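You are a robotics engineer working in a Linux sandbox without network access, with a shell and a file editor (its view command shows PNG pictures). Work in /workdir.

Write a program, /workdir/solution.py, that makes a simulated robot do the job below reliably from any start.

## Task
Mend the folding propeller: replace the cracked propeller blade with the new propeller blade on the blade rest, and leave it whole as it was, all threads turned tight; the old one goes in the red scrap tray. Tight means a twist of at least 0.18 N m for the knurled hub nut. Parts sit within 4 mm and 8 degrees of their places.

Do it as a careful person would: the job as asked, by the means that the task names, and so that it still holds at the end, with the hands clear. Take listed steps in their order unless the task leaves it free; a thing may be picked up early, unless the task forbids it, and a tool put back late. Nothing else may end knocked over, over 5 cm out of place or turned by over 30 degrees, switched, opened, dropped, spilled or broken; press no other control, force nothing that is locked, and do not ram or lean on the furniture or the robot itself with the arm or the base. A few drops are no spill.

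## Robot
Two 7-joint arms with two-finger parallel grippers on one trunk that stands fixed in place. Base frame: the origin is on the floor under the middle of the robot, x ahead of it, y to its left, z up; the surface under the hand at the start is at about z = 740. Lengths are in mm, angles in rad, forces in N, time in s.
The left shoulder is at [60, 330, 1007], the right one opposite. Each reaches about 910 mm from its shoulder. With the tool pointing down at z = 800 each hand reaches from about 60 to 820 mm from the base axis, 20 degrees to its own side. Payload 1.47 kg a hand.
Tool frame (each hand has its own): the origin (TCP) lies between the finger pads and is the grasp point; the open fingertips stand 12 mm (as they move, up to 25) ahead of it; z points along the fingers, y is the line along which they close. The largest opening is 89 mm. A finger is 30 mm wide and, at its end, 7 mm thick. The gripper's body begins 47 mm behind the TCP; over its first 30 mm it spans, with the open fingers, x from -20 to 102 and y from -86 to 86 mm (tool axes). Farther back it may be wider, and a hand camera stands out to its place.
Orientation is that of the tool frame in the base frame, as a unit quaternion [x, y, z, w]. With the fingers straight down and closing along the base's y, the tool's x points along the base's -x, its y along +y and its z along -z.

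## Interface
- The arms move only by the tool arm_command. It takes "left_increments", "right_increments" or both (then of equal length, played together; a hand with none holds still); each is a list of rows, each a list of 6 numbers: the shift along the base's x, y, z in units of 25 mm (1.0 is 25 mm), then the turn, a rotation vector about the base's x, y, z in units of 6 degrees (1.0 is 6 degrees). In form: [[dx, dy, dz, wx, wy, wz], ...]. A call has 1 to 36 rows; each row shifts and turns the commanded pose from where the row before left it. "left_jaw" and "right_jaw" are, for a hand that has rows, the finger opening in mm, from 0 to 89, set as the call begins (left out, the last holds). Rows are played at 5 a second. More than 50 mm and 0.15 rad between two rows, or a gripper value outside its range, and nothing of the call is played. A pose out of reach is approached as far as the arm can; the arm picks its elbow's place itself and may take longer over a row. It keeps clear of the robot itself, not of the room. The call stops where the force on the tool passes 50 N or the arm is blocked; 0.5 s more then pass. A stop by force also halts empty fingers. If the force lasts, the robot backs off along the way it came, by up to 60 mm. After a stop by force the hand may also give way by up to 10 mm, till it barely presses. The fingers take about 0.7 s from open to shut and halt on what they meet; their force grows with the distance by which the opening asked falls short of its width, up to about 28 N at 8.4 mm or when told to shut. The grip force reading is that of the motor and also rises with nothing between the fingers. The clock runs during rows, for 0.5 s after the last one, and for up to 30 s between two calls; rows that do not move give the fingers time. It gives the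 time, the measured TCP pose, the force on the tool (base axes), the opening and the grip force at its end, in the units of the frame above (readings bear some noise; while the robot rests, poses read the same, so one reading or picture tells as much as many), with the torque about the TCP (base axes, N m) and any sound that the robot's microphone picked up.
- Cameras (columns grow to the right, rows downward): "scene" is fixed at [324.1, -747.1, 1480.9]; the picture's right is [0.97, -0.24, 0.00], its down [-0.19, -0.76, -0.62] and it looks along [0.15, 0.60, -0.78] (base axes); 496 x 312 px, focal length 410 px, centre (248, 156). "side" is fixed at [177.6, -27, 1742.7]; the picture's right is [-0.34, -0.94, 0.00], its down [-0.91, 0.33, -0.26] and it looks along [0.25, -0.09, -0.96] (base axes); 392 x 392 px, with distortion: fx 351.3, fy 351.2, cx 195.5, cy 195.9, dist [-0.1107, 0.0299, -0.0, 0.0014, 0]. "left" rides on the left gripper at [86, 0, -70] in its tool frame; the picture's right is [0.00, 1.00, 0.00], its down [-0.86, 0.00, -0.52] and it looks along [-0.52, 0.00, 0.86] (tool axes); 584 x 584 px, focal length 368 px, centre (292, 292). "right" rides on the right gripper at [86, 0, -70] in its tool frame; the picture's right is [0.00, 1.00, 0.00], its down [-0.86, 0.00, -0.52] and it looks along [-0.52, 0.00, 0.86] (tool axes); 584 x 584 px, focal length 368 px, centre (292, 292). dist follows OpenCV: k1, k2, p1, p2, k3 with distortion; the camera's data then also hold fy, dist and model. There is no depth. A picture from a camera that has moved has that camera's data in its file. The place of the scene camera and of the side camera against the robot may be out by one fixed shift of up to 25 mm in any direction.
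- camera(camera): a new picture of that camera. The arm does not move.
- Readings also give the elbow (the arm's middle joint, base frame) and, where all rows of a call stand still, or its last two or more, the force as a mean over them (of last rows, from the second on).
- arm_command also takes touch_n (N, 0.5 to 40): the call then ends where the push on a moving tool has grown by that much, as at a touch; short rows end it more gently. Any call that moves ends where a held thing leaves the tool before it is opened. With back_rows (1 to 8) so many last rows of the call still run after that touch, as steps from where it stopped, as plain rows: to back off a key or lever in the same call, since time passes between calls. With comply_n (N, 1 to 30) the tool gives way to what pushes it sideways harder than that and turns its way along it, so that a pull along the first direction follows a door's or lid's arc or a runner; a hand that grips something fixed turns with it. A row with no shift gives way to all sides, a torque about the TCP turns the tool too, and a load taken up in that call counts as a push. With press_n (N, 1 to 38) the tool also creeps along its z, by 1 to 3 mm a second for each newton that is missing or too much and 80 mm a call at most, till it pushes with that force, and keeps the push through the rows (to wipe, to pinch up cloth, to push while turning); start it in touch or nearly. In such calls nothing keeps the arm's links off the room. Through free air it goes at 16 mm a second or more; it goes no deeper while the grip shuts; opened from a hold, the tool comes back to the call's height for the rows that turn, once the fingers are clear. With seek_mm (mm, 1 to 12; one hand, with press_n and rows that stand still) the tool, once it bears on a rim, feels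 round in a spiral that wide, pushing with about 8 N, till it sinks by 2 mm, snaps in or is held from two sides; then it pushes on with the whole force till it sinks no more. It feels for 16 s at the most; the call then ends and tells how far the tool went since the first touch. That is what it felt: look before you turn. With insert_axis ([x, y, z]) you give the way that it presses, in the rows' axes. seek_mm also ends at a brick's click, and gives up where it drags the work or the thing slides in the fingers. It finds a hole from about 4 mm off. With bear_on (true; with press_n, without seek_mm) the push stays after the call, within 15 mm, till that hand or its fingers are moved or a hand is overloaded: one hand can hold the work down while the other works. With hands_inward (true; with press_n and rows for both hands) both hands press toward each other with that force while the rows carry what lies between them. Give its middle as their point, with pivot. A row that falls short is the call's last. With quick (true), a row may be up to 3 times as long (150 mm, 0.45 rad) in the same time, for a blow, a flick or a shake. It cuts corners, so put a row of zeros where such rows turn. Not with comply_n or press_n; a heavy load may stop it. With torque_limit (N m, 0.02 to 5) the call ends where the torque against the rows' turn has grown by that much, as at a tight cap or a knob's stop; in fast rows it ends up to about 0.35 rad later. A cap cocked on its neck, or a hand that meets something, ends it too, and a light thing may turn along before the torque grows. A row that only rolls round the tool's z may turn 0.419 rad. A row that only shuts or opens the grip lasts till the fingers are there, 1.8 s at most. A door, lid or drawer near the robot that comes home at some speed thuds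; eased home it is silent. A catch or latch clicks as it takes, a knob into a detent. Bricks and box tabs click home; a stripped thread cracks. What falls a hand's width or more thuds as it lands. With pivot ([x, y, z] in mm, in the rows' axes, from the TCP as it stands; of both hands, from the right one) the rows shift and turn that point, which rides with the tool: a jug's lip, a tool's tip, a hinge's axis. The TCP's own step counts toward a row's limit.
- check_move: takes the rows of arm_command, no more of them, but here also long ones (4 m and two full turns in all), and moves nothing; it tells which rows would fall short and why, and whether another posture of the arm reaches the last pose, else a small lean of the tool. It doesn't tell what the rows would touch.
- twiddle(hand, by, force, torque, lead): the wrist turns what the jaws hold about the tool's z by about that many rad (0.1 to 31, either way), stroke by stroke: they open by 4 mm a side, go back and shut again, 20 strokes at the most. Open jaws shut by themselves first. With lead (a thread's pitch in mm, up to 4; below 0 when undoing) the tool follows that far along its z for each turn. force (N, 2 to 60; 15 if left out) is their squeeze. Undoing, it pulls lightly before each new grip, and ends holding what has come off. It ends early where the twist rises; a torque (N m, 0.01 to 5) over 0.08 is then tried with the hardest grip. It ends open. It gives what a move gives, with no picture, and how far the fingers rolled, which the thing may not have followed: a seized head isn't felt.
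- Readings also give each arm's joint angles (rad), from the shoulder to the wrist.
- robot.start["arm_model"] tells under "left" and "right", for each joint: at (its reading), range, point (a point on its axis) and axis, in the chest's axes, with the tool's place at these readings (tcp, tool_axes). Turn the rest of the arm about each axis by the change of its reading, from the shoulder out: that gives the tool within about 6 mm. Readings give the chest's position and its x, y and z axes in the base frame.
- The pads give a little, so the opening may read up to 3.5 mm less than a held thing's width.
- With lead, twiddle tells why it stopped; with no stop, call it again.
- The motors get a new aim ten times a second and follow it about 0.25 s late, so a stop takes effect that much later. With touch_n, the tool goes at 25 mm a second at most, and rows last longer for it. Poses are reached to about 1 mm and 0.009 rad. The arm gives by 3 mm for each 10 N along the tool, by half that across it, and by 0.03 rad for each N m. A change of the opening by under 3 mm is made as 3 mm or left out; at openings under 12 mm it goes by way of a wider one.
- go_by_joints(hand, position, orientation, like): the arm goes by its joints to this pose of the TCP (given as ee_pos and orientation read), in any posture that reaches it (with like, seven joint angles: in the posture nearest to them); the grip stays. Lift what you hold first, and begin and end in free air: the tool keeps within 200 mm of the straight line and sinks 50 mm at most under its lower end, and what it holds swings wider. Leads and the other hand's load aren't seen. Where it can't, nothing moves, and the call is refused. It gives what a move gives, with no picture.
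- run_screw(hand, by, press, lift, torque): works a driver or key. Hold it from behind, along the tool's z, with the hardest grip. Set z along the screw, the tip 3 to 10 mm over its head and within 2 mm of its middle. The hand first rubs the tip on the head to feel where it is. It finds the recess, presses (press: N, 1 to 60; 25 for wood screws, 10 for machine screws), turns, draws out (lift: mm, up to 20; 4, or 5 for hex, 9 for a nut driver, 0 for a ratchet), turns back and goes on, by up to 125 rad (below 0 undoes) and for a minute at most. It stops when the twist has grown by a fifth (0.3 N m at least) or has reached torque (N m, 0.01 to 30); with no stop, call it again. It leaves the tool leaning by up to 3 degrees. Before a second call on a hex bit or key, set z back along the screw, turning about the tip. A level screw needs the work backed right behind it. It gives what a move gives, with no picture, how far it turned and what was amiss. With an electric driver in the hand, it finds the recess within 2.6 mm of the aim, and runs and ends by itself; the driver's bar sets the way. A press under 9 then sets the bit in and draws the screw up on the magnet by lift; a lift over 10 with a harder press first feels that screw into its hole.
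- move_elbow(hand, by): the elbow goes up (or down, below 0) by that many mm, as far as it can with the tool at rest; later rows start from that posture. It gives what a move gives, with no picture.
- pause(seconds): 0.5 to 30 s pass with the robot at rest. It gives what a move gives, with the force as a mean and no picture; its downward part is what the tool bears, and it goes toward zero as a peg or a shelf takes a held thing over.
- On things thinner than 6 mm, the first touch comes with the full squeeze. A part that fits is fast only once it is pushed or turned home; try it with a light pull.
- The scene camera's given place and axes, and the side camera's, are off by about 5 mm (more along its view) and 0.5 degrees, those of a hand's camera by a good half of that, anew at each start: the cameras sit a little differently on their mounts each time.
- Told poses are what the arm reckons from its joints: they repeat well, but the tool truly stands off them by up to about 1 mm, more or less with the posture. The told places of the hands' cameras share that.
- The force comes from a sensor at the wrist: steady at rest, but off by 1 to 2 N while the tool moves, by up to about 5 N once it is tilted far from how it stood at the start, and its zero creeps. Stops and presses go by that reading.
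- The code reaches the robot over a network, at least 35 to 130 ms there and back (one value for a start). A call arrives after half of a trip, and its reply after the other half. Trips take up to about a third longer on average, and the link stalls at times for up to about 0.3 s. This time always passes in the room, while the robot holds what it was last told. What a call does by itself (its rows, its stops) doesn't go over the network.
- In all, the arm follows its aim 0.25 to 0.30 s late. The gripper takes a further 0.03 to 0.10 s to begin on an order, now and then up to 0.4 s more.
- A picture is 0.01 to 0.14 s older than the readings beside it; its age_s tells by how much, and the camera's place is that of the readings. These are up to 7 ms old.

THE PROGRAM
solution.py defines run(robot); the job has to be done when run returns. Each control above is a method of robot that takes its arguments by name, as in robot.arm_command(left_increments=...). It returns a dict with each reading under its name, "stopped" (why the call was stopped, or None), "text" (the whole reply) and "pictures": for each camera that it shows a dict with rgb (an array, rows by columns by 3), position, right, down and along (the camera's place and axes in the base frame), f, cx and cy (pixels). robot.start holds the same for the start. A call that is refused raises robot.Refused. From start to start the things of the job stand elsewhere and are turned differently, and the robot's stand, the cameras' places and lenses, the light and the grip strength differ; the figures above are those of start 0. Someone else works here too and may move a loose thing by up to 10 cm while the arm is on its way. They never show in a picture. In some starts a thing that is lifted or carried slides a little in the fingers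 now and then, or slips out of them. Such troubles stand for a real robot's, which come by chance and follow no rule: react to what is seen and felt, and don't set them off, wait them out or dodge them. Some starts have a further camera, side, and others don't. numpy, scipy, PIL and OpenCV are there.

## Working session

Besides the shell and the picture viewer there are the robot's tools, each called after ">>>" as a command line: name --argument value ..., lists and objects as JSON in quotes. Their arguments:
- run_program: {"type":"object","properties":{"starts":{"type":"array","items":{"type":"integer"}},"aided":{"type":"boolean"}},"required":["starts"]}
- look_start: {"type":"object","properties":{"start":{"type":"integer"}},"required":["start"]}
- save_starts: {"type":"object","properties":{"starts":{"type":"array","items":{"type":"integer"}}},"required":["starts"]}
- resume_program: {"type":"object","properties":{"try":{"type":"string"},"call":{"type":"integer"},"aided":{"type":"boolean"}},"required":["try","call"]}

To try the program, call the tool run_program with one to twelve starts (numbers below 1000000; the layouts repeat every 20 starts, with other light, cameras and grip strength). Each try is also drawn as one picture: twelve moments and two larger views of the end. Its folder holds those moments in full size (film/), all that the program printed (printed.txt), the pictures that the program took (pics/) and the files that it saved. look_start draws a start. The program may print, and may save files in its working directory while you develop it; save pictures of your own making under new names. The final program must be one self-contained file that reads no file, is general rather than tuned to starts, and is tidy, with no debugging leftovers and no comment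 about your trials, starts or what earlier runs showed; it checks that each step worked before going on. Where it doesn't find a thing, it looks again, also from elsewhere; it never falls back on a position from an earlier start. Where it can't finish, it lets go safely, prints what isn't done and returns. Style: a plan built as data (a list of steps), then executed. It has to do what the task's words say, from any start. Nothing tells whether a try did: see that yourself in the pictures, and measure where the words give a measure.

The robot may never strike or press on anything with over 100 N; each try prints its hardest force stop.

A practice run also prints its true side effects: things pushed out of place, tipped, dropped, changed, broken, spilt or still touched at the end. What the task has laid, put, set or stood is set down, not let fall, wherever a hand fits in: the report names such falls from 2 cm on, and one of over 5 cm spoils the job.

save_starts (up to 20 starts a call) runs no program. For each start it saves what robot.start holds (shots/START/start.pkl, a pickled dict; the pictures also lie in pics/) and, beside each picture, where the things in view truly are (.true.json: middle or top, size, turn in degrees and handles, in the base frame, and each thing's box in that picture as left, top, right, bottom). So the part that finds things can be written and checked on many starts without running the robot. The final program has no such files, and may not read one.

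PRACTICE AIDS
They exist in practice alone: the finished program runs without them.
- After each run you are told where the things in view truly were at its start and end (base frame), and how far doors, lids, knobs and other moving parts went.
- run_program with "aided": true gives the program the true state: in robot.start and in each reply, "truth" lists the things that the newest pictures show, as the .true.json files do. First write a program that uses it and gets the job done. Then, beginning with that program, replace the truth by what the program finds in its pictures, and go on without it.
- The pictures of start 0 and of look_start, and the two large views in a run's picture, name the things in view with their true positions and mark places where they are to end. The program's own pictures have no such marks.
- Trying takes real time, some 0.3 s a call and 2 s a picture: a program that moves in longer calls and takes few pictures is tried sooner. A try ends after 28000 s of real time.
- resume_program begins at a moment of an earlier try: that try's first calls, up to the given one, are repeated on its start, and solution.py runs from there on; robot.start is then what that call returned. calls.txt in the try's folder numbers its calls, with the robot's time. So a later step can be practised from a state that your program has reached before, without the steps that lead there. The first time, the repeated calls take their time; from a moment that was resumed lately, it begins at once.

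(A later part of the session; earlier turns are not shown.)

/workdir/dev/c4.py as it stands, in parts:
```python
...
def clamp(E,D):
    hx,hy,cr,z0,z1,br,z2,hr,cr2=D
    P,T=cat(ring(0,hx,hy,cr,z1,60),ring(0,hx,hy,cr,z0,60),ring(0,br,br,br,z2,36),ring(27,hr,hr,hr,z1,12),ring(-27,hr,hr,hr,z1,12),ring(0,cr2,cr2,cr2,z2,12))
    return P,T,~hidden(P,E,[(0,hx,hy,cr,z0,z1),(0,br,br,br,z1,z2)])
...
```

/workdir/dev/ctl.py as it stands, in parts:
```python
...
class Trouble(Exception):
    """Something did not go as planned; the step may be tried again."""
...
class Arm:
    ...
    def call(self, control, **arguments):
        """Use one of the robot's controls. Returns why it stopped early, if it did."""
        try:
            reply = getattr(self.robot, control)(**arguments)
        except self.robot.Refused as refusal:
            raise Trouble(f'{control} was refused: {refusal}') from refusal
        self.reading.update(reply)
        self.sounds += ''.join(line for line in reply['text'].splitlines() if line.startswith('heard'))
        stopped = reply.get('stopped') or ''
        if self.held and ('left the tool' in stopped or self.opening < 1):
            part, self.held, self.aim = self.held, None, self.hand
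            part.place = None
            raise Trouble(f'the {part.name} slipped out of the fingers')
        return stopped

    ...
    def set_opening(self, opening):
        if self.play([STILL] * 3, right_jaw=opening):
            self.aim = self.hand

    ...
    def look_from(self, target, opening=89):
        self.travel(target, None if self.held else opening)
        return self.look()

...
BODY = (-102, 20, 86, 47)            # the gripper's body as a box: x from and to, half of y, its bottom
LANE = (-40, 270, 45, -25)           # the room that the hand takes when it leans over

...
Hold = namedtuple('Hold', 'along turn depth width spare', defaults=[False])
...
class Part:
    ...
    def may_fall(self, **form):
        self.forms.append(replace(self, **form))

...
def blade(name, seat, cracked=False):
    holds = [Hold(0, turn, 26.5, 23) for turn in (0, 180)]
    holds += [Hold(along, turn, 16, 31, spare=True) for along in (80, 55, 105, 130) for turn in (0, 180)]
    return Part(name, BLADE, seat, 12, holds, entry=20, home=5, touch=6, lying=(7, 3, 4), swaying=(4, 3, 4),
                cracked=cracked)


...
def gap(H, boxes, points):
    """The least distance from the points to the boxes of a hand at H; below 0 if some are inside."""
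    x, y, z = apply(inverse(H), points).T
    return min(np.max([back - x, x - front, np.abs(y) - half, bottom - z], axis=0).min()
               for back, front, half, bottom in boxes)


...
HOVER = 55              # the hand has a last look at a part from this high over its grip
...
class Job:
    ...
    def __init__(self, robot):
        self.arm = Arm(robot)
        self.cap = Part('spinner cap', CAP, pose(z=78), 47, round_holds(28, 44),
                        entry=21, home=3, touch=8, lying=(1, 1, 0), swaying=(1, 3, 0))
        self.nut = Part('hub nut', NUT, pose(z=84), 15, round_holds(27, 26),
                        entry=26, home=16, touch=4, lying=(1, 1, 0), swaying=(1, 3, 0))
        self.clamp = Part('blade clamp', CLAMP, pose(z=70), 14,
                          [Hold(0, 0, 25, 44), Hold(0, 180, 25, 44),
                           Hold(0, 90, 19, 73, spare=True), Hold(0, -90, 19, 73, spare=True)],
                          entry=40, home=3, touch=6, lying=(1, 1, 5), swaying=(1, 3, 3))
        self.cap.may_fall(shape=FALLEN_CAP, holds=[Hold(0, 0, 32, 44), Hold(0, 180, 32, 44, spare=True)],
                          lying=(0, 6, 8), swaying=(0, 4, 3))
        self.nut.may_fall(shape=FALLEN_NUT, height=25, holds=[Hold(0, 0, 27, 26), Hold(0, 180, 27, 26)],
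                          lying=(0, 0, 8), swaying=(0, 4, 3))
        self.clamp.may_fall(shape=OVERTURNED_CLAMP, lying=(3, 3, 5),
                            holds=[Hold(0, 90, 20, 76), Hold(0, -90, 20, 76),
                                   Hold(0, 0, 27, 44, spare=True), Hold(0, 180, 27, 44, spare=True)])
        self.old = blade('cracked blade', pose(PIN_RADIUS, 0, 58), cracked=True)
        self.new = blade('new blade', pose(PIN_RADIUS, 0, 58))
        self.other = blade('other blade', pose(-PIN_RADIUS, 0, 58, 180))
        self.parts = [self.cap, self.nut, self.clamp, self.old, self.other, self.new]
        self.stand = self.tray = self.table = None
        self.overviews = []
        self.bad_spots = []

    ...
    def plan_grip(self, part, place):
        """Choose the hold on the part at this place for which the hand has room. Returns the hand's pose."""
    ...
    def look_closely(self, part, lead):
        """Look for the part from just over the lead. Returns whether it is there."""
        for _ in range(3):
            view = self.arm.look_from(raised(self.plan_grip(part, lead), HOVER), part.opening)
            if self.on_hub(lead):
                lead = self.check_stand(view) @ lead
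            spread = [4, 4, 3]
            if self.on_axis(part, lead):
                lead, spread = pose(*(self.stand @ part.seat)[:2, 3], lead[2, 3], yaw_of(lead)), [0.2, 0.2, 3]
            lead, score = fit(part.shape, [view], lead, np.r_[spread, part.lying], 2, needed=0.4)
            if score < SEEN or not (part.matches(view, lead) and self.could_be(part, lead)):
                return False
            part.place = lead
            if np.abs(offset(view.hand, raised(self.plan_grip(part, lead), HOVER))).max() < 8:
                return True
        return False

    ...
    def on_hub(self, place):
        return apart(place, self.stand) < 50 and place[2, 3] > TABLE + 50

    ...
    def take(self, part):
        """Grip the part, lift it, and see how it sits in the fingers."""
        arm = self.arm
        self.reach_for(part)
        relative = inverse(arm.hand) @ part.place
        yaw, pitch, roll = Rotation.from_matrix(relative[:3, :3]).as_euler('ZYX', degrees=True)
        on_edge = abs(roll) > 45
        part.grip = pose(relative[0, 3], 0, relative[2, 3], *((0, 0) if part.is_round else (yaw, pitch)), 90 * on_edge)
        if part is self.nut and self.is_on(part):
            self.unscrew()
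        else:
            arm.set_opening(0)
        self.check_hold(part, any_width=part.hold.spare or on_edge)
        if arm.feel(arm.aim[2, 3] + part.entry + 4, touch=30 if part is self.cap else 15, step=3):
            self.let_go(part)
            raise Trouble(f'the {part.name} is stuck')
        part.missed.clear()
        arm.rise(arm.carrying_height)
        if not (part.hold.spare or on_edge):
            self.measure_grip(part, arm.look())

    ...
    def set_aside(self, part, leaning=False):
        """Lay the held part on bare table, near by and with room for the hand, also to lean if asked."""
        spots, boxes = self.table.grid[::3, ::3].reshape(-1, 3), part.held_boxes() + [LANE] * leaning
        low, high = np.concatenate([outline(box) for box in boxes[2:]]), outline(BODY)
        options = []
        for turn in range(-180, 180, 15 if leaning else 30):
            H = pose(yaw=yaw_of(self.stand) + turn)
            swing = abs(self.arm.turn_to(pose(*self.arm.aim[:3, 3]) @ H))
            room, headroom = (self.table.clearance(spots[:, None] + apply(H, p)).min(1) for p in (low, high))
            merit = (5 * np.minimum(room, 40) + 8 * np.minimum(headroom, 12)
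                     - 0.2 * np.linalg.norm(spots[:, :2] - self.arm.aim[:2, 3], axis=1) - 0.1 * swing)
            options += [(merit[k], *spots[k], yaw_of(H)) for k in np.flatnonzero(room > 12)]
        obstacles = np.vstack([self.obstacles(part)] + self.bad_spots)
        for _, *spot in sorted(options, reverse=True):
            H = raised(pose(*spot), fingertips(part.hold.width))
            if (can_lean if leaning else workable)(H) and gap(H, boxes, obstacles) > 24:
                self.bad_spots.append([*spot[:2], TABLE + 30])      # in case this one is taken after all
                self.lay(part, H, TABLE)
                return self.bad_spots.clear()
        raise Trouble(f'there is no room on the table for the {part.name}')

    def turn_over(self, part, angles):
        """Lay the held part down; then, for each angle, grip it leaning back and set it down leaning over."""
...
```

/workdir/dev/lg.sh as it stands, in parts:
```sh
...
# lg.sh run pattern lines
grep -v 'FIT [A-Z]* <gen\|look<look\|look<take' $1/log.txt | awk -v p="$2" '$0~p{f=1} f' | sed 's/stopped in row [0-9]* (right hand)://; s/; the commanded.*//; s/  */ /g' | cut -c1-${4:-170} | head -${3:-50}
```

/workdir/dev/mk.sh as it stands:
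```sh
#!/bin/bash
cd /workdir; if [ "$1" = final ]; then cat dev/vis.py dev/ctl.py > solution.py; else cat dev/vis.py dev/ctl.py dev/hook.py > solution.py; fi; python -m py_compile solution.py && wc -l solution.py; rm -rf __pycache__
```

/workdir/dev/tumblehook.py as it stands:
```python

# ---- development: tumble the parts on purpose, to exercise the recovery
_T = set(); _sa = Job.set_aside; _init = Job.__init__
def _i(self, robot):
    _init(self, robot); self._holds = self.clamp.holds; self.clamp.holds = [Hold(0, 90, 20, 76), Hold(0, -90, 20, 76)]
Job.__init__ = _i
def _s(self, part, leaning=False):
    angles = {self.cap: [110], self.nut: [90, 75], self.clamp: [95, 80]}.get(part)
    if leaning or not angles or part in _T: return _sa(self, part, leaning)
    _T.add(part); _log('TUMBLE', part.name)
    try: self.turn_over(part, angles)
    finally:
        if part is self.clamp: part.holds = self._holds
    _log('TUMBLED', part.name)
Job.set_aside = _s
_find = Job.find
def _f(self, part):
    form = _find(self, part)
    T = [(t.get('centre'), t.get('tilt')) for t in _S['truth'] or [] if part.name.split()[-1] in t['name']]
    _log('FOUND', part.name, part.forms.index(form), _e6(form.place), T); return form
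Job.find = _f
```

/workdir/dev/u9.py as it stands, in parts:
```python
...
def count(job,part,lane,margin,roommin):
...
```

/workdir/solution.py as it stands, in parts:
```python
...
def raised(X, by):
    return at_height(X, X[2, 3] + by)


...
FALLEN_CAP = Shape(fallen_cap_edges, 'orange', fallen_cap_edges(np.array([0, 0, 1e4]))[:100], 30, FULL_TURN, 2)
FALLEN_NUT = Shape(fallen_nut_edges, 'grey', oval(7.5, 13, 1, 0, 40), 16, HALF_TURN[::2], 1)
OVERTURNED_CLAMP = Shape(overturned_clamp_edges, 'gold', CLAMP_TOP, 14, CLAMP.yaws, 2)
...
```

View /tmp/m.png

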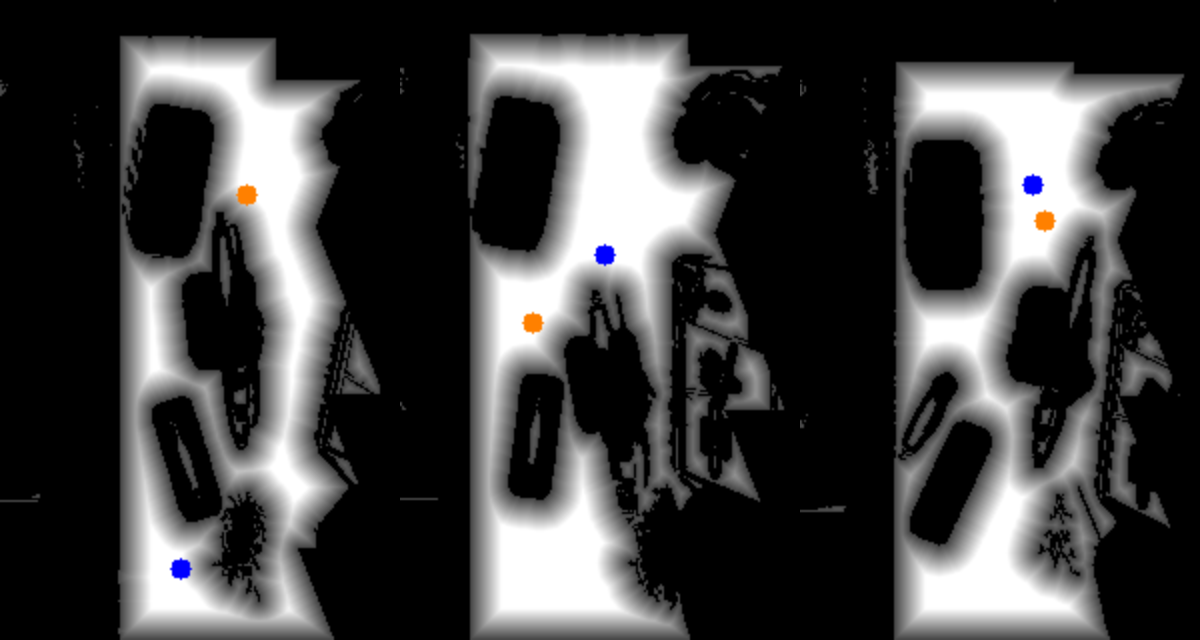

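```bash
cd /workdir; python - <<'E'
c=open('dev/ctl.py').read()
def rep(s,a,b):
    assert s.count(a)==1,(a,s.count(a)); return s.replace(a,b)
c=rep(c,"LANE = (-40, 270, 45, -25)","LANE = (-40, 255, 45, -25)")
c=rep(c,'''        options = []
        for turn in range(-180''','''        options, margin = [], 12 if leaning else 24
        for turn in range(-180''')
c=rep(c,"np.flatnonzero(room > 12)]","np.flatnonzero(room > margin / 2)]")
c=rep(c,"gap(H, boxes, obstacles) > 24:","gap(H, boxes, obstacles) > margin:")
c=rep(c,"        if not (part.hold.spare or on_edge):\n            self.measure_grip","        if part in self.parts and not (part.hold.spare or on_edge):\n            self.measure_grip")
c=rep(c,'''            part.place = None
            raise Trouble(f'the {part.name} slipped''','''            part.place = None
            self.set_opening(part.opening)           # or the fingers might shut on the hub instead
            raise Trouble(f'the {part.name} slipped''')
c=rep(c,'''                          lying=(0, 6, 8), swaying=(0, 4, 3))''','''                          lying=(0, 6, 8))''')
c=rep(c,'''                          lying=(0, 0, 8), swaying=(0, 4, 3))''','''                          lying=(0, 0, 8))''')
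open('dev/ctl.py','w').write(c)
E
sed -i 's/self.nut: \[90, 75\], self.clamp/self.nut: [90] if int(self.stand[0, 3]) % 2 else [90, 75], self.clamp/' dev/tumblehook.py; dev/mk.sh && cat dev/tumblehook.py >> solution.py; grep -n -A8 'self.cap.may_fall' dev/ctl.py
```

```text
1431 solution.py
348:        self.cap.may_fall(shape=FALLEN_CAP, holds=[Hold(0, 0, 32, 44), Hold(0, 180, 32, 44, spare=True)],
349-                          lying=(0, 6, 8))
350-        self.nut.may_fall(shape=FALLEN_NUT, height=25, holds=[Hold(0, 0, 27, 26), Hold(0, 180, 27, 26)],
351-                          lying=(0, 0, 8))
352-        self.clamp.may_fall(shape=OVERTURNED_CLAMP, lying=(3, 3, 5),
353-                            holds=[Hold(0, 90, 20, 76), Hold(0, -90, 20, 76),
354-                                   Hold(0, 0, 27, 44, spare=True), Hold(0, 180, 27, 44, spare=True)])
355-        self.old = blade('cracked blade', pose(PIN_RADIUS, 0, 58), cracked=True)
356-        self.new = blade('new blade', pose(PIN_RADIUS, 0, 58))
```

>>> run_program --starts '[8,2,4,9,1,13]' --aided true

```text
start 8: the program ran to its end; ended at 1453 s after 507 calls; force stops 1, the hardest at 50 N; side effects: none; picture: runs/035_start8/film.png
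truly, at the start (base frame, mm): motor stand middle [432.0, -351.0, 795.0], turned -44.0 degrees; propeller blade middle [288.0, -494.0, 753.0], turned -90.0 degrees; propeller blade middle [355.0, -277.0, 804.0], turned 136.0 degrees; blade clamp middle [432.0, -351.0, 817.0], turned -44.0 degrees; spinner cap middle [432.0, -351.0, 842.0], turned -44.0 degrees; cracked propeller blade middle [509.0, -424.0, 804.0], turned -44.0 degrees; red scrap tray top [297.0, 36.0, 744.0], turned -84.0 degrees; red scrap tray middle [297.0, 36.0, 755.0], turned -84.0 degrees; blade rest middle [288.0, -500.0, 751.0], turned -90.0 degrees; chequered cloth middle [738.0, 119.0, 768.0], its own corners [[625.0, 177.0, 747.0], [640.0, 99.0, 743.0], [801.0, -4.0, 749.0], [891.0, 113.0, 756.0]], 20% lying open; leaflet middle [746.0, -313.0, 873.0], turned -96.0 degrees
truly, at the end (base frame, mm): motor stand middle [431.0, -351.0, 795.0], turned -44.0 degrees; propeller blade middle [509.0, -423.0, 804.0], turned -43.0 degrees; propeller blade middle [354.0, -278.0, 804.0], turned 137.0 degrees; blade clamp middle [431.0, -350.0, 817.0], turned 136.0 degrees; spinner cap middle [431.0, -351.0, 842.0], turned -36.0 degrees; cracked propeller blade middle [299.0, 35.0, 748.0], turned -84.0 degrees; red scrap tray top [297.0, 36.0, 744.0], turned -84.0 degrees; blade rest middle [287.0, -500.0, 751.0], turned -90.0 degrees; leaflet middle [746.0, -313.0, 873.0], turned -96.0 degrees
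While trying to pull off the spinner cap: the spinner cap slipped out of the fingers.
While trying to lift off the blade clamp: the fingers did not close on the blade clamp.
The propeller is mended, and the cracked blade is in the scrap tray.

start 2: the program ran to its end; ended at 1099 s after 357 calls; force stops 0; side effects: none; picture: runs/035_start2/film.png
truly, at the start (base frame, mm): motor stand middle [343.0, -52.0, 795.0], turned -106.0 degrees; propeller blade middle [330.0, -268.0, 753.0], turned -99.0 degrees; propeller blade middle [372.0, 51.0, 804.0], turned 74.0 degrees; blade clamp middle [343.0, -52.0, 817.0], turned -106.0 degrees; spinner cap middle [343.0, -52.0, 842.0], turned -106.0 degrees; cracked propeller blade middle [314.0, -154.0, 804.0], turned -106.0 degrees; red scrap tray top [347.0, 217.0, 744.0], turned -80.0 degrees; red scrap tray middle [347.0, 217.0, 755.0], turned -80.0 degrees; blade rest middle [328.0, -274.0, 751.0], turned -99.0 degrees; leaflet middle [761.0, -41.0, 873.0], turned -95.0 degrees
truly, at the end (base frame, mm): motor stand middle [343.0, -52.0, 795.0], turned -106.0 degrees; propeller blade middle [315.0, -155.0, 804.0], turned -105.0 degrees; propeller blade middle [372.0, 50.0, 804.0], turned 74.0 degrees; blade clamp middle [344.0, -52.0, 817.0], turned -106.0 degrees; spinner cap middle [343.0, -52.0, 842.0], turned -113.0 degrees; cracked propeller blade middle [348.0, 215.0, 748.0], turned -80.0 degrees; red scrap tray top [347.0, 217.0, 744.0], turned -80.0 degrees; blade rest middle [328.0, -274.0, 751.0], turned -99.0 degrees; red scrap tray middle [347.0, 217.0, 755.0], turned -80.0 degrees; leaflet middle [761.0, -41.0, 873.0], turned -95.0 degrees
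While trying to lift off the blade clamp: the fingers met something over the blade clamp.
The propeller is mended, and the cracked blade is in the scrap tray.

start 4: the program ran to its end; ended at 1355 s after 468 calls; force stops 0; side effects: none; picture: runs/035_start4/film.png
truly, at the start (base frame, mm): motor stand middle [334.0, -205.0, 795.0], turned -100.0 degrees; propeller blade middle [291.0, -423.0, 753.0], turned -61.0 degrees; propeller blade middle [353.0, -101.0, 804.0], turned 80.0 degrees; blade clamp middle [334.0, -205.0, 817.0], turned -100.0 degrees; spinner cap middle [334.0, -205.0, 842.0], turned -100.0 degrees; cracked propeller blade middle [315.0, -310.0, 804.0], turned -100.0 degrees; red scrap tray top [286.0, 43.0, 744.0], turned -97.0 degrees; blade rest middle [293.0, -428.0, 751.0], turned -61.0 degrees; red scrap tray middle [286.0, 43.0, 755.0], turned -97.0 degrees; leaflet middle [700.0, -228.0, 873.0], turned -110.0 degrees; orange t-shirt middle [704.0, -659.0, 786.0], its own corners (two of the hem, then the upper outer ends) [[802.0, -702.0, 742.0], [770.0, -683.0, 741.0], [800.0, -619.0, 770.0], [800.0, -633.0, 744.0]], the middle of its top edge [645.0, -637.0, 819.0], 12% lying open; chequered cloth middle [738.0, 169.0, 768.0], its own corners [[625.0, 227.0, 747.0], [640.0, 149.0, 743.0], [801.0, 45.0, 749.0], [891.0, 163.0, 756.0]], 20% lying open
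truly, at the end (base frame, mm): motor stand middle [334.0, -205.0, 795.0], turned -100.0 degrees; propeller blade middle [316.0, -310.0, 804.0], turned -99.0 degrees; propeller blade middle [353.0, -101.0, 804.0], turned 79.0 degrees; blade clamp middle [334.0, -206.0, 817.0], turned -100.0 degrees; spinner cap middle [334.0, -205.0, 842.0], turned -131.0 degrees; cracked propeller blade middle [287.0, 42.0, 748.0], turned -96.0 degrees; red scrap tray top [286.0, 43.0, 744.0], turned -97.0 degrees; blade rest middle [293.0, -428.0, 751.0], turned -61.0 degrees; red scrap tray middle [286.0, 43.0, 755.0], turned -97.0 degrees; leaflet middle [700.0, -228.0, 873.0], turned -110.0 degrees
While trying to lift off the blade clamp: the blade clamp slipped out of the fingers.
The propeller is mended, and the cracked blade is in the scrap tray.

start 9: the program ran to its end; ended at 836 s after 257 calls; force stops 0; side effects: none; picture: runs/035_start9/film.png
truly, at the start (base frame, mm): motor stand middle [484.0, -221.0, 795.0], turned -91.0 degrees; propeller blade middle [346.0, -145.0, 749.0], turned 116.0 degrees; propeller blade middle [486.0, -114.0, 804.0], turned 89.0 degrees; blade clamp middle [484.0, -221.0, 817.0], turned -91.0 degrees; spinner cap middle [484.0, -221.0, 842.0], turned -91.0 degrees; cracked propeller blade middle [482.0, -327.0, 804.0], turned -91.0 degrees; red scrap tray top [321.0, 256.0, 744.0], turned -79.0 degrees; leaflet middle [717.0, -40.0, 873.0], turned -91.0 degrees; red scrap tray middle [321.0, 256.0, 755.0], turned -79.0 degrees; blade rest middle [333.0, -271.0, 751.0], turned -95.0 degrees; orange t-shirt middle [754.0, -509.0, 786.0], its own corners (two of the hem, then the upper outer ends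) [[852.0, -552.0, 742.0], [820.0, -533.0, 741.0], [850.0, -469.0, 770.0], [850.0, -483.0, 744.0]], the middle of its top edge [695.0, -487.0, 819.0], 12% lying open
truly, at the end (base frame, mm): motor stand middle [484.0, -221.0, 795.0], turned -91.0 degrees; propeller blade middle [346.0, -145.0, 749.0], turned 116.0 degrees; propeller blade middle [486.0, -114.0, 800.0], turned 89.0 degrees; blade clamp middle [581.0, -715.0, 747.0], turned 46.0 degrees; knurled hub nut middle [311.0, 12.0, 747.0], turned -145.0 degrees; spinner cap middle [397.0, -509.0, 763.0], turned 76.0 degrees; cracked propeller blade middle [482.0, -327.0, 800.0], turned -91.0 degrees; red scrap tray top [321.0, 256.0, 744.0], turned -79.0 degrees; orange t-shirt middle [754.0, -509.0, 786.0], its own corners (two of the hem, then the upper outer ends) [[852.0, -552.0, 742.0], [820.0, -533.0, 741.0], [850.0, -469.0, 770.0], [850.0, -483.0, 744.0]], the middle of its top edge [695.0, -487.0, 819.0], 12% lying open
While trying to lift off the blade clamp: the fingers did not close on the blade clamp.
While trying to lift off the blade clamp: the hand fell short.
While trying to lift off the blade clamp: the hand fell short.
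While trying to lift off the blade clamp: the hand fell short.
While trying to lift off the blade clamp: the hand fell short.
While trying to lift off the blade clamp: the hand fell short.
While trying to lift off the blade clamp: the hand fell short.
While trying to lift off the blade clamp: the hand fell short.
While trying to take the hand clear: the hand fell short.
Not done: lift off the blade clamp; make room over the scrap tray; put the cracked blade in the scrap tray; put the new blade on its pin; set the new blade straight; set the other blade straight; put the blade clamp back; put the hub nut back; tighten the hub nut; snap the spinner cap back on.

start 1: the program ran to its end; ended at 1387 s after 485 calls; force stops 1, the hardest at 50 N; side effects: none; picture: runs/035_start1/film.png
truly, at the start (base frame, mm): motor stand middle [540.0, -175.0, 795.0], turned -70.0 degrees; propeller blade middle [334.0, -400.0, 751.0], turned -89.0 degrees; propeller blade middle [504.0, -75.0, 804.0], turned 110.0 degrees; blade clamp middle [540.0, -175.0, 817.0], turned -70.0 degrees; spinner cap middle [540.0, -175.0, 842.0], turned -70.0 degrees; cracked propeller blade middle [576.0, -275.0, 804.0], turned -70.0 degrees; red scrap tray top [316.0, 225.0, 744.0], turned -85.0 degrees; blade rest middle [369.0, -362.0, 751.0], turned -103.0 degrees; red scrap tray middle [316.0, 225.0, 755.0], turned -85.0 degrees; leaflet middle [756.0, -106.0, 873.0], turned -91.0 degrees
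truly, at the end (base frame, mm): motor stand middle [540.0, -175.0, 795.0], turned -71.0 degrees; propeller blade middle [576.0, -275.0, 804.0], turned -70.0 degrees; propeller blade middle [505.0, -75.0, 804.0], turned 109.0 degrees; blade clamp middle [540.0, -175.0, 817.0], turned -70.0 degrees; spinner cap middle [540.0, -175.0, 842.0], turned -85.0 degrees; cracked propeller blade middle [317.0, 223.0, 748.0], turned -85.0 degrees; red scrap tray top [316.0, 225.0, 744.0], turned -85.0 degrees; leaflet middle [756.0, -106.0, 873.0], turned -91.0 degrees; blade rest middle [367.0, -362.0, 751.0], turned -102.0 degrees
While trying to lift off the blade clamp: the fingers did not close on the blade clamp.
The propeller is mended, and the cracked blade is in the scrap tray.

start 13: the program ran to its end; ended at 1399 s after 493 calls; force stops 0; side effects: none; picture: runs/035_start13/film.png
truly, at the start (base frame, mm): motor stand middle [425.0, -21.0, 795.0], turned -92.0 degrees; propeller blade middle [244.0, -334.0, 750.0], turned -121.0 degrees; propeller blade middle [428.0, 86.0, 804.0], turned 88.0 degrees; blade clamp middle [425.0, -21.0, 817.0], turned -92.0 degrees; spinner cap middle [425.0, -21.0, 842.0], turned -92.0 degrees; cracked propeller blade middle [422.0, -127.0, 804.0], turned -92.0 degrees; red scrap tray top [284.0, 134.0, 744.0], turned -87.0 degrees; red scrap tray middle [284.0, 134.0, 755.0], turned -87.0 degrees; leaflet middle [739.0, -193.0, 873.0], turned -85.0 degrees; blade rest middle [268.0, -425.0, 751.0], turned -95.0 degrees; top plate middle [532.0, 495.0, 764.0], turned -90.0 degrees; chequered cloth middle [738.0, 169.0, 768.0], its own corners [[625.0, 227.0, 747.0], [640.0, 149.0, 743.0],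 [801.0, 46.0, 749.0], [891.0, 163.0, 756.0]], 20% lying open
truly, at the end (base frame, mm): motor stand middle [425.0, -21.0, 795.0], turned -92.0 degrees; propeller blade middle [421.0, -127.0, 804.0], turned -92.0 degrees; propeller blade middle [427.0, 85.0, 804.0], turned 89.0 degrees; blade clamp middle [425.0, -20.0, 817.0], turned -92.0 degrees; spinner cap middle [425.0, -21.0, 842.0], turned 158.0 degrees; cracked propeller blade middle [285.0, 122.0, 748.0], turned -87.0 degrees; red scrap tray top [284.0, 134.0, 744.0], turned -87.0 degrees; red scrap tray middle [284.0, 134.0, 755.0], turned -87.0 degrees; leaflet middle [739.0, -193.0, 873.0], turned -85.0 degrees; chequered cloth middle [738.0, 169.0, 768.0], its own corners [[625.0, 227.0, 747.0], [640.0, 149.0, 743.0], [801.0, 46.0, 749.0], [891.0, 163.0, 756.0]], 20% lying open
The propeller is mended, and the cracked blade is in the scrap tray.
```

```bash
cd /workdir; f(){ sed 's/stopped in row [0-9]* (right hand)://; s/; the commanded.*//; s/  */ /g' | cut -c1-${1:-190}; }; for s in 8 1; do grep -B3 -A3 -m1 '50 N\|passed\|limit' runs/035_start$s/log.txt | f; echo; done; grep -v fitted runs/035_start9/log.txt | grep -B7 -A14 -m1 'PRINT' | f 230; grep 'out of reach' runs/035_start9/log.txt | tail -3 | f 300
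```

```text
FOUND blade clamp 1 [ 544. -228.5 739.6 0.9 0. 1.1] [([544.0, -227.0, 747.0], 180)]
282 move<travel<reach_for<take t=852 [ 544.3 -228.5 815.4 -0. -0.2 -89. ] F=[-0.2, -0.2, -0.3] w=88.8 j3=0.3 j7=-74 
283 feel<close_in<reach_for<take t=855 [ 544.1 -228.6 758.8 -0. -0.2 -89. ] F=[0.0, -0.3, -0.3] w=88.8 j3=0.2 j7=-71 
284 set_opening<take<bring t=856 [ 545.3 -227.6 765.3 0. 0. -88.9] F=[0.1, -0.2, -0.4] w=0.0 j3=0.3 j7=-72 the force on the tool passed its limit at 50 N (the readings are from after the sto
285 set_opening<let_go<check_hold<take t=858 [ 545.6 -227.5 765.8 0.2 -0. -88.9] F=[-0.1, -0.1, -0.3] w=88.4 j3=0.3 j7=-72 
PRINT While trying to lift off the blade clamp: the fingers did not close on the blade clamp.
286 move<rise<travel<look_from t=860 [ 545.1 -227.9 814.6 0.2 -0. -88.9] F=[-0.1, -0.2, -0.5] w=88.4 j3=0.3 j7=-74 

FOUND blade clamp 1 [ 378.8 -161.5 739.7 0.7 0.3 161.8] [([380.0, -161.0, 747.0], 180)]
279 move<travel<reach_for<take t=846 [ 378.5 -162.4 815.4 -0.1 -0.1 72. ] F=[0.3, 0.1, -0.1] w=88.7 j3=0.0 j7=136 
280 feel<close_in<reach_for<take t=849 [ 378.5 -162.5 760.5 0.1 -0.1 72. ] F=[0.2, -0.4, 1.5] w=88.7 j3=0.0 j7=136 
281 set_opening<take<bring t=850 [ 379.5 -161.8 765.2 0.2 0.1 72. ] F=[0.8, 0.2, -0.2] w=16.0 j3=0.0 j7=136 the force on the tool passed its limit at 50 N (the readings are from after the st
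282 set_opening<let_go<check_hold<take t=852 [ 379.7 -161.8 764.8 0. -0.2 72. ] F=[0.6, -0.2, -0.6] w=88.7 j3=0.0 j7=136 
PRINT While trying to lift off the blade clamp: the fingers did not close on the blade clamp.
283 move<rise<travel<look_from t=854 [ 379.9 -161.6 814.8 -0. -0.3 72. ] F=[0.2, 0.0, -0.3] w=88.7 j3=0.0 j7=136 

 PIC 35
 FIT OVERTURNED_CLAMP look_closely pic35 s=0.88 col=1.00 X=[ 507.9 -680.9 740.1 -0.9 -0.1 58.1] d=[ 0.1 0.8 0.8 1.8 -0.3 0. ]
FOUND blade clamp 1 [ 507.9 -680.9 740.1 -0.9 -0.1 58.1] [([507.0, -680.0, 747.0], 180)]
213 move<travel<reach_for<take t=716 [ 507.6 -681.3 814.5 -0.1 -0. 148. ] F=[-0.1, 0.0, -0.3] w=88.8 j3=-0.0 j7=-7 
214 feel<close_in<reach_for<take t=719 [ 507.5 -681.8 760.1 -0.1 -0. 148. ] F=[-0.5, 0.3, -0.3] w=88.8 j3=-0.0 j7=-7 
215 set_opening<take<bring t=722 [ 508.9 -680.8 764.4 -0.1 0.1 148.1] F=[-0.5, 2.7, 8.1] w=0.0 j3=-0.0 j7=-7 
216 set_opening<let_go<check_hold<take t=724 [ 509.1 -680.5 764. 0. -0.1 148. ] F=[-0.3, 0.1, -0.1] w=88.8 j3=-0.0 j7=-7 
PRINT While trying to lift off the blade clamp: the fingers did not close on the blade clamp.
217 move<rise<travel<look_from t=726 [ 507.3 -681.3 815.9 0. -0.1 148. ] F=[-0.1, 0.0, -0.6] w=88.8 j3=-0.0 j7=-7 
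218 move<travel<look_from<look_closely t=727 [ 507.3 -681.3 815.6 0. -0.1 148. ] F=[-0.2, -0.1, -0.4] w=88.8 j3=-0.0 j7=-7 
219 look<look_from<look_closely<find t=727 [ 507.3 -681.3 815.6 0. -0.1 148. ] F=[-0.2, -0.1, -0.4] w=88.8 j3=-0.0 j7=-7 
 PIC 36
 FIT OVERTURNED_CLAMP look_closely pic36 s=0.18 col=0.00 X=[ 504.8 -677.4 740.9 -0.6 0.6 55.2] d=[ 1.4 4.5 0.9 0.3 0.7 -2.9]
220 move<rise<travel<look_from t=730 [ 507.7 -681.8 915.2 -0. 0.1 148. ] F=[-0.3, 0.0, -0.2] w=88.8 j3=-0.0 j7=-7 
221 move<travel<look_from<glance_from t=732 [ 507.3 -681.3 1040.4 0. 0. 89.8] F=[0.1, 0.0, -0.3] w=88.8 j3=-0.2 j7=50 
222 look<look_from<glance_from<look_both_ways t=732 [ 507.3 -681.3 1040.4 0. 0. 89.8] F=[0.1, 0.0, -0.3] w=88.8 j3=-0.2 j7=50 
 PIC 37
223 move<travel<look_from<glance_from t=738 [ 507.4 -681. 1040.2 0.1 0.2 -89.8] F=[0.0, -0.1, -0.1] w=88.8 j3=0.1 j7=-127 
224 look<look_from<glance_from<look_both_ways t=738 [ 507.4 -681. 1040.2 0.1 0.2 -89.8] F=[0.0, -0.1, -0.1] w=88.8 j3=0.1 j7=-127 
 PIC 38
225 move<travel<look_from<look_closely t=749 [ 586.5 -712.5 915.4 0.6 1.6 137.9] F=[-1.0, 8.8, 1.9] w=88.8 j3=-0.2 j7=3 
PRINT While trying to lift off the blade clamp: the hand fell short.
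```

```bash
cd /workdir; python - <<'E'
c=open('dev/ctl.py').read()
def rep(s,a,b):
    assert s.count(a)==1,(a,s.count(a)); return s.replace(a,b)
old=c[c.index("        self.cap.may_fall("):c.index("        self.old = blade(")]
c=rep(c,old,'''        self.cap.may_fall(shape=FALLEN_CAP, lying=(0, 6, 8), holds=[Hold(0, 0, 32, 44), Hold(0, 180, 32, 44, True)])
        self.nut.may_fall(shape=FALLEN_NUT, lying=(0, 0, 8), holds=self.nut.holds[::11], height=25)
        self.clamp.may_fall(shape=OVERTURNED_CLAMP, lying=(3, 3, 5))
'''.replace("self.nut.holds[::11]","[Hold(0, 0, 27, 26), Hold(0, 180, 27, 26)]").replace("lying=(0, 0, 8), holds=[Hold(0, 0, 27, 26), Hold(0, 180, 27, 26)], height=25","lying=(0, 0, 8), height=25,\n                          holds=[Hold(0, 0, 27, 26), Hold(0, 180, 27, 26)]").replace("lying=(0, 6, 8), holds=[Hold(0, 0, 32, 44), Hold(0, 180, 32, 44, True)]","lying=(0, 6, 8),\n                          holds=[Hold(0, 0, 32, 44), Hold(0, 180, 32, 44, spare=True)]"))
c=rep(c,'''            view = self.arm.look_from(raised(self.plan_grip(part, lead), HOVER), part.opening)
            if self.on_hub(lead):''','''            vantage = raised(self.plan_grip(part, lead), HOVER)
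            try:
                view = self.arm.look_from(vantage, part.opening)
            except Trouble:
                part.missed.append(part.hold)
                raise
            if self.on_hub(lead):''')
open('dev/ctl.py','w').write(c)
h=open('dev/tumblehook.py').read()
h=h[:h.index('def _i(')]+h[h.index('def _s('):]
h=h.replace("self.clamp: [95, 80]","self.clamp: [110]").replace("""    try: self.turn_over(part, angles)
    finally:
        if part is self.clamp: part.holds = self._holds
""","    self.turn_over(part, angles)\n")
open('dev/tumblehook.py','w').write(h)
E
cat dev/tumblehook.py | head -12; dev/mk.sh && cat dev/tumblehook.py >> solution.py
```

```text
# ---- development: tumble the parts on purpose, to exercise the recovery
_T = set(); _sa = Job.set_aside; _init = Job.__init__
def _s(self, part, leaning=False):
    angles = {self.cap: [110], self.nut: [90] if int(self.stand[0, 3]) % 2 else [90, 75], self.clamp: [110]}.get(part)
    if leaning or not angles or part in _T: return _sa(self, part, leaning)
    _T.add(part); _log('TUMBLE', part.name)
    self.turn_over(part, angles)
    _log('TUMBLED', part.name)
Job.set_aside = _s
_find = Job.find
def _f(self, part):
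1434 solution.py
```

>>> run_program --starts '[9,7,10,15,16,18]' --aided true

```text
start 9: the program ran to its end; ended at 1440 s after 477 calls; force stops 0; side effects: none; picture: runs/036_start9/film.png
truly, at the start (base frame, mm): motor stand middle [484.0, -221.0, 795.0], turned -91.0 degrees; propeller blade middle [346.0, -145.0, 749.0], turned 116.0 degrees; propeller blade middle [486.0, -114.0, 804.0], turned 89.0 degrees; blade clamp middle [484.0, -221.0, 817.0], turned -91.0 degrees; spinner cap middle [484.0, -221.0, 842.0], turned -91.0 degrees; cracked propeller blade middle [482.0, -327.0, 804.0], turned -91.0 degrees; red scrap tray top [321.0, 256.0, 744.0], turned -79.0 degrees; leaflet middle [717.0, -40.0, 873.0], turned -91.0 degrees; red scrap tray middle [321.0, 256.0, 755.0], turned -79.0 degrees; blade rest middle [333.0, -271.0, 751.0], turned -95.0 degrees; orange t-shirt middle [754.0, -509.0, 786.0], its own corners (two of the hem, then the upper outer ends) [[852.0, -552.0, 742.0], [820.0, -533.0, 741.0], [850.0, -469.0, 770.0], [850.0, -483.0, 744.0]], the middle of its top edge [695.0, -487.0, 819.0], 12% lying open
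truly, at the end (base frame, mm): motor stand middle [483.0, -221.0, 795.0], turned -91.0 degrees; propeller blade middle [481.0, -327.0, 804.0], turned -91.0 degrees; propeller blade middle [485.0, -115.0, 804.0], turned 89.0 degrees; blade clamp middle [484.0, -220.0, 817.0], turned -91.0 degrees; spinner cap middle [483.0, -221.0, 842.0], turned 42.0 degrees; cracked propeller blade middle [320.0, 256.0, 748.0], turned 101.0 degrees; red scrap tray top [321.0, 256.0, 744.0], turned -79.0 degrees; blade rest middle [337.0, -270.0, 751.0], turned -93.0 degrees; leaflet middle [717.0, -40.0, 873.0], turned -91.0 degrees; orange t-shirt middle [754.0, -509.0, 786.0], its own corners (two of the hem, then the upper outer ends) [[852.0, -552.0, 742.0], [820.0, -533.0, 741.0], [850.0, -469.0, 770.0], [850.0, -483.0, 744.0]], the middle of its top edge [695.0, -487.0, 819.0], 12% lying open
While trying to lift off the blade clamp: the fingers met something over the blade clamp.
While trying to lift off the blade clamp: the hand was stopped (stopped in row 2 (right hand): the arm was blocked; the commanded pose is now the measured one).
While trying to put the blade clamp back: the blade clamp slipped out of the fingers.
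The propeller is mended, and the cracked blade is in the scrap tray.

start 7: the program ran to its end; ended at 1334 s after 451 calls; force stops 0; side effects: none; picture: runs/036_start7/film.png
truly, at the start (base frame, mm): motor stand middle [384.0, -132.0, 795.0], turned -103.0 degrees; propeller blade middle [407.0, -381.0, 753.0], turned -92.0 degrees; propeller blade middle [408.0, -29.0, 804.0], turned 77.0 degrees; blade clamp middle [384.0, -132.0, 817.0], turned -103.0 degrees; spinner cap middle [384.0, -132.0, 842.0], turned -103.0 degrees; cracked propeller blade middle [359.0, -236.0, 804.0], turned -103.0 degrees; red scrap tray top [392.0, 135.0, 744.0], turned -70.0 degrees; red scrap tray middle [392.0, 135.0, 755.0], turned -70.0 degrees; blade rest middle [406.0, -386.0, 751.0], turned -92.0 degrees
truly, at the end (base frame, mm): motor stand middle [384.0, -133.0, 795.0], turned -103.0 degrees; propeller blade middle [359.0, -236.0, 804.0], turned -103.0 degrees; propeller blade middle [409.0, -29.0, 804.0], turned 76.0 degrees; blade clamp middle [384.0, -133.0, 817.0], turned -103.0 degrees; spinner cap middle [384.0, -133.0, 842.0], turned -179.0 degrees; cracked propeller blade middle [383.0, 141.0, 748.0], turned -78.0 degrees; red scrap tray top [392.0, 135.0, 744.0], turned -70.0 degrees; blade rest middle [407.0, -387.0, 751.0], turned -93.0 degrees; red scrap tray middle [392.0, 135.0, 755.0], turned -70.0 degrees
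While trying to undo the hub nut: the hub nut slipped out of the fingers.
While trying to lift off the blade clamp: the fingers met something over the blade clamp.
While trying to put the hub nut back: the fingers did not close on the hub nut.
The propeller is mended, and the cracked blade is in the scrap tray.

start 10: the program ran to its end; ended at 1089 s after 347 calls; force stops 0; side effects: none; picture: runs/036_start10/film.png
truly, at the start (base frame, mm): motor stand middle [463.0, -144.0, 795.0], turned -105.0 degrees; propeller blade middle [286.0, -312.0, 753.0], turned -118.0 degrees; propeller blade middle [490.0, -41.0, 804.0], turned 75.0 degrees; blade clamp middle [463.0, -144.0, 817.0], turned -105.0 degrees; spinner cap middle [463.0, -144.0, 842.0], turned -105.0 degrees; cracked propeller blade middle [436.0, -247.0, 804.0], turned -105.0 degrees; red scrap tray top [289.0, 285.0, 744.0], turned -99.0 degrees; blade rest middle [283.0, -316.0, 751.0], turned -119.0 degrees; red scrap tray middle [289.0, 285.0, 755.0], turned -99.0 degrees; leaflet middle [739.0, -127.0, 873.0], turned -105.0 degrees; orange t-shirt middle [704.0, -508.0, 786.0], its own corners (two of the hem, then the upper outer ends) [[802.0, -551.0, 742.0], [770.0, -533.0, 741.0], [800.0, -469.0, 770.0], [800.0, -483.0, 744.0]], the middle of its top edge [645.0, -487.0, 819.0], 12% lying open
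truly, at the end (base frame, mm): motor stand middle [463.0, -144.0, 795.0], turned -105.0 degrees; propeller blade middle [437.0, -247.0, 804.0], turned -104.0 degrees; propeller blade middle [489.0, -41.0, 804.0], turned 76.0 degrees; blade clamp middle [463.0, -144.0, 817.0], turned -105.0 degrees; spinner cap middle [463.0, -144.0, 842.0], turned -56.0 degrees; cracked propeller blade middle [286.0, 298.0, 748.0], turned 85.0 degrees; red scrap tray top [289.0, 285.0, 744.0], turned -99.0 degrees; leaflet middle [739.0, -127.0, 873.0], turned -105.0 degrees; blade rest middle [283.0, -316.0, 751.0], turned -119.0 degrees
While trying to undo the hub nut: the hub nut slipped out of the fingers.
The propeller is mended, and the cracked blade is in the scrap tray.

start 15: the program ran to its end; ended at 1273 s after 428 calls; force stops 0; side effects: none; picture: runs/036_start15/film.png
truly, at the start (base frame, mm): motor stand middle [507.0, -107.0, 795.0], turned -83.0 degrees; propeller blade middle [277.0, -327.0, 753.0], turned -74.0 degrees; propeller blade middle [494.0, -1.0, 804.0], turned 96.0 degrees; blade clamp middle [506.0, -107.0, 817.0], turned -83.0 degrees; spinner cap middle [507.0, -107.0, 842.0], turned -83.0 degrees; cracked propeller blade middle [519.0, -213.0, 804.0], turned -84.0 degrees; red scrap tray top [284.0, 202.0, 744.0], turned -74.0 degrees; red scrap tray middle [284.0, 202.0, 755.0], turned -74.0 degrees; blade rest middle [278.0, -333.0, 751.0], turned -75.0 degrees; leaflet middle [734.0, -148.0, 873.0], turned -77.0 degrees; chequered cloth middle [738.0, 269.0, 768.0], its own corners [[625.0, 327.0, 747.0], [640.0, 249.0, 743.0], [801.0, 146.0, 749.0], [891.0, 263.0, 756.0]], 20% lying open
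truly, at the end (base frame, mm): motor stand middle [506.0, -107.0, 795.0], turned -83.0 degrees; propeller blade middle [519.0, -213.0, 804.0], turned -83.0 degrees; propeller blade middle [495.0, -2.0, 804.0], turned 96.0 degrees; blade clamp middle [507.0, -107.0, 817.0], turned -84.0 degrees; spinner cap middle [506.0, -107.0, 842.0], turned -166.0 degrees; cracked propeller blade middle [285.0, 201.0, 748.0], turned -74.0 degrees; red scrap tray top [284.0, 202.0, 744.0], turned -74.0 degrees; leaflet middle [734.0, -148.0, 873.0], turned -77.0 degrees; blade rest middle [278.0, -333.0, 751.0], turned -75.0 degrees
The propeller is mended, and the cracked blade is in the scrap tray.

start 16: the program ran to its end; ended at 1316 s after 440 calls; force stops 0; side effects: none; picture: runs/036_start16/film.png
truly, at the start (base frame, mm): motor stand middle [301.0, -32.0, 795.0], turned -86.0 degrees; propeller blade middle [306.0, -333.0, 753.0], turned -55.0 degrees; propeller blade middle [293.0, 74.0, 804.0], turned 94.0 degrees; blade clamp middle [301.0, -32.0, 817.0], turned -86.0 degrees; spinner cap middle [301.0, -32.0, 842.0], turned -86.0 degrees; cracked propeller blade middle [309.0, -138.0, 804.0], turned -86.0 degrees; red scrap tray top [272.0, 200.0, 744.0], turned -87.0 degrees; leaflet middle [691.0, -152.0, 873.0], turned -95.0 degrees; blade rest middle [308.0, -338.0, 751.0], turned -56.0 degrees; red scrap tray middle [272.0, 200.0, 755.0], turned -87.0 degrees
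truly, at the end (base frame, mm): motor stand middle [301.0, -32.0, 795.0], turned -86.0 degrees; propeller blade middle [308.0, -138.0, 804.0], turned -86.0 degrees; propeller blade middle [294.0, 74.0, 804.0], turned 93.0 degrees; blade clamp middle [301.0, -32.0, 817.0], turned -86.0 degrees; spinner cap middle [301.0, -32.0, 842.0], turned -85.0 degrees; cracked propeller blade middle [266.0, 207.0, 748.0], turned -95.0 degrees; red scrap tray top [272.0, 200.0, 744.0], turned -87.0 degrees; red scrap tray middle [272.0, 200.0, 755.0], turned -87.0 degrees; blade rest middle [308.0, -337.0, 751.0], turned -56.0 degrees; leaflet middle [691.0, -152.0, 873.0], turned -95.0 degrees
The propeller is mended, and the cracked blade is in the scrap tray.

start 18: the program ran to its end; ended at 1500 s after 523 calls; force stops 0; side effects: none; picture: runs/036_start18/film.png
truly, at the start (base frame, mm): motor stand middle [440.0, -259.0, 795.0], turned -127.0 degrees; propeller blade middle [260.0, -317.0, 753.0], turned -96.0 degrees; propeller blade middle [504.0, -174.0, 804.0], turned 53.0 degrees; blade clamp middle [440.0, -259.0, 817.0], turned -127.0 degrees; spinner cap middle [440.0, -259.0, 842.0], turned -127.0 degrees; cracked propeller blade middle [375.0, -344.0, 804.0], turned -127.0 degrees; red scrap tray top [284.0, 216.0, 744.0], turned -96.0 degrees; leaflet middle [724.0, -108.0, 873.0], turned -93.0 degrees; blade rest middle [259.0, -323.0, 751.0], turned -96.0 degrees; red scrap tray middle [284.0, 216.0, 755.0], turned -96.0 degrees
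truly, at the end (base frame, mm): motor stand middle [439.0, -260.0, 795.0], turned -127.0 degrees; propeller blade middle [375.0, -344.0, 804.0], turned -127.0 degrees; propeller blade middle [503.0, -175.0, 804.0], turned 53.0 degrees; blade clamp middle [440.0, -260.0, 817.0], turned -127.0 degrees; spinner cap middle [439.0, -260.0, 842.0], turned -152.0 degrees; cracked propeller blade middle [282.0, 205.0, 748.0], turned -96.0 degrees; red scrap tray top [283.0, 216.0, 744.0], turned -96.0 degrees; blade rest middle [259.0, -323.0, 751.0], turned -96.0 degrees; leaflet middle [724.0, -108.0, 873.0], turned -93.0 degrees
While trying to put the hub nut back: the hub nut slipped out of the fingers.
The propeller is mended, and the cracked blade is in the scrap tray.
```

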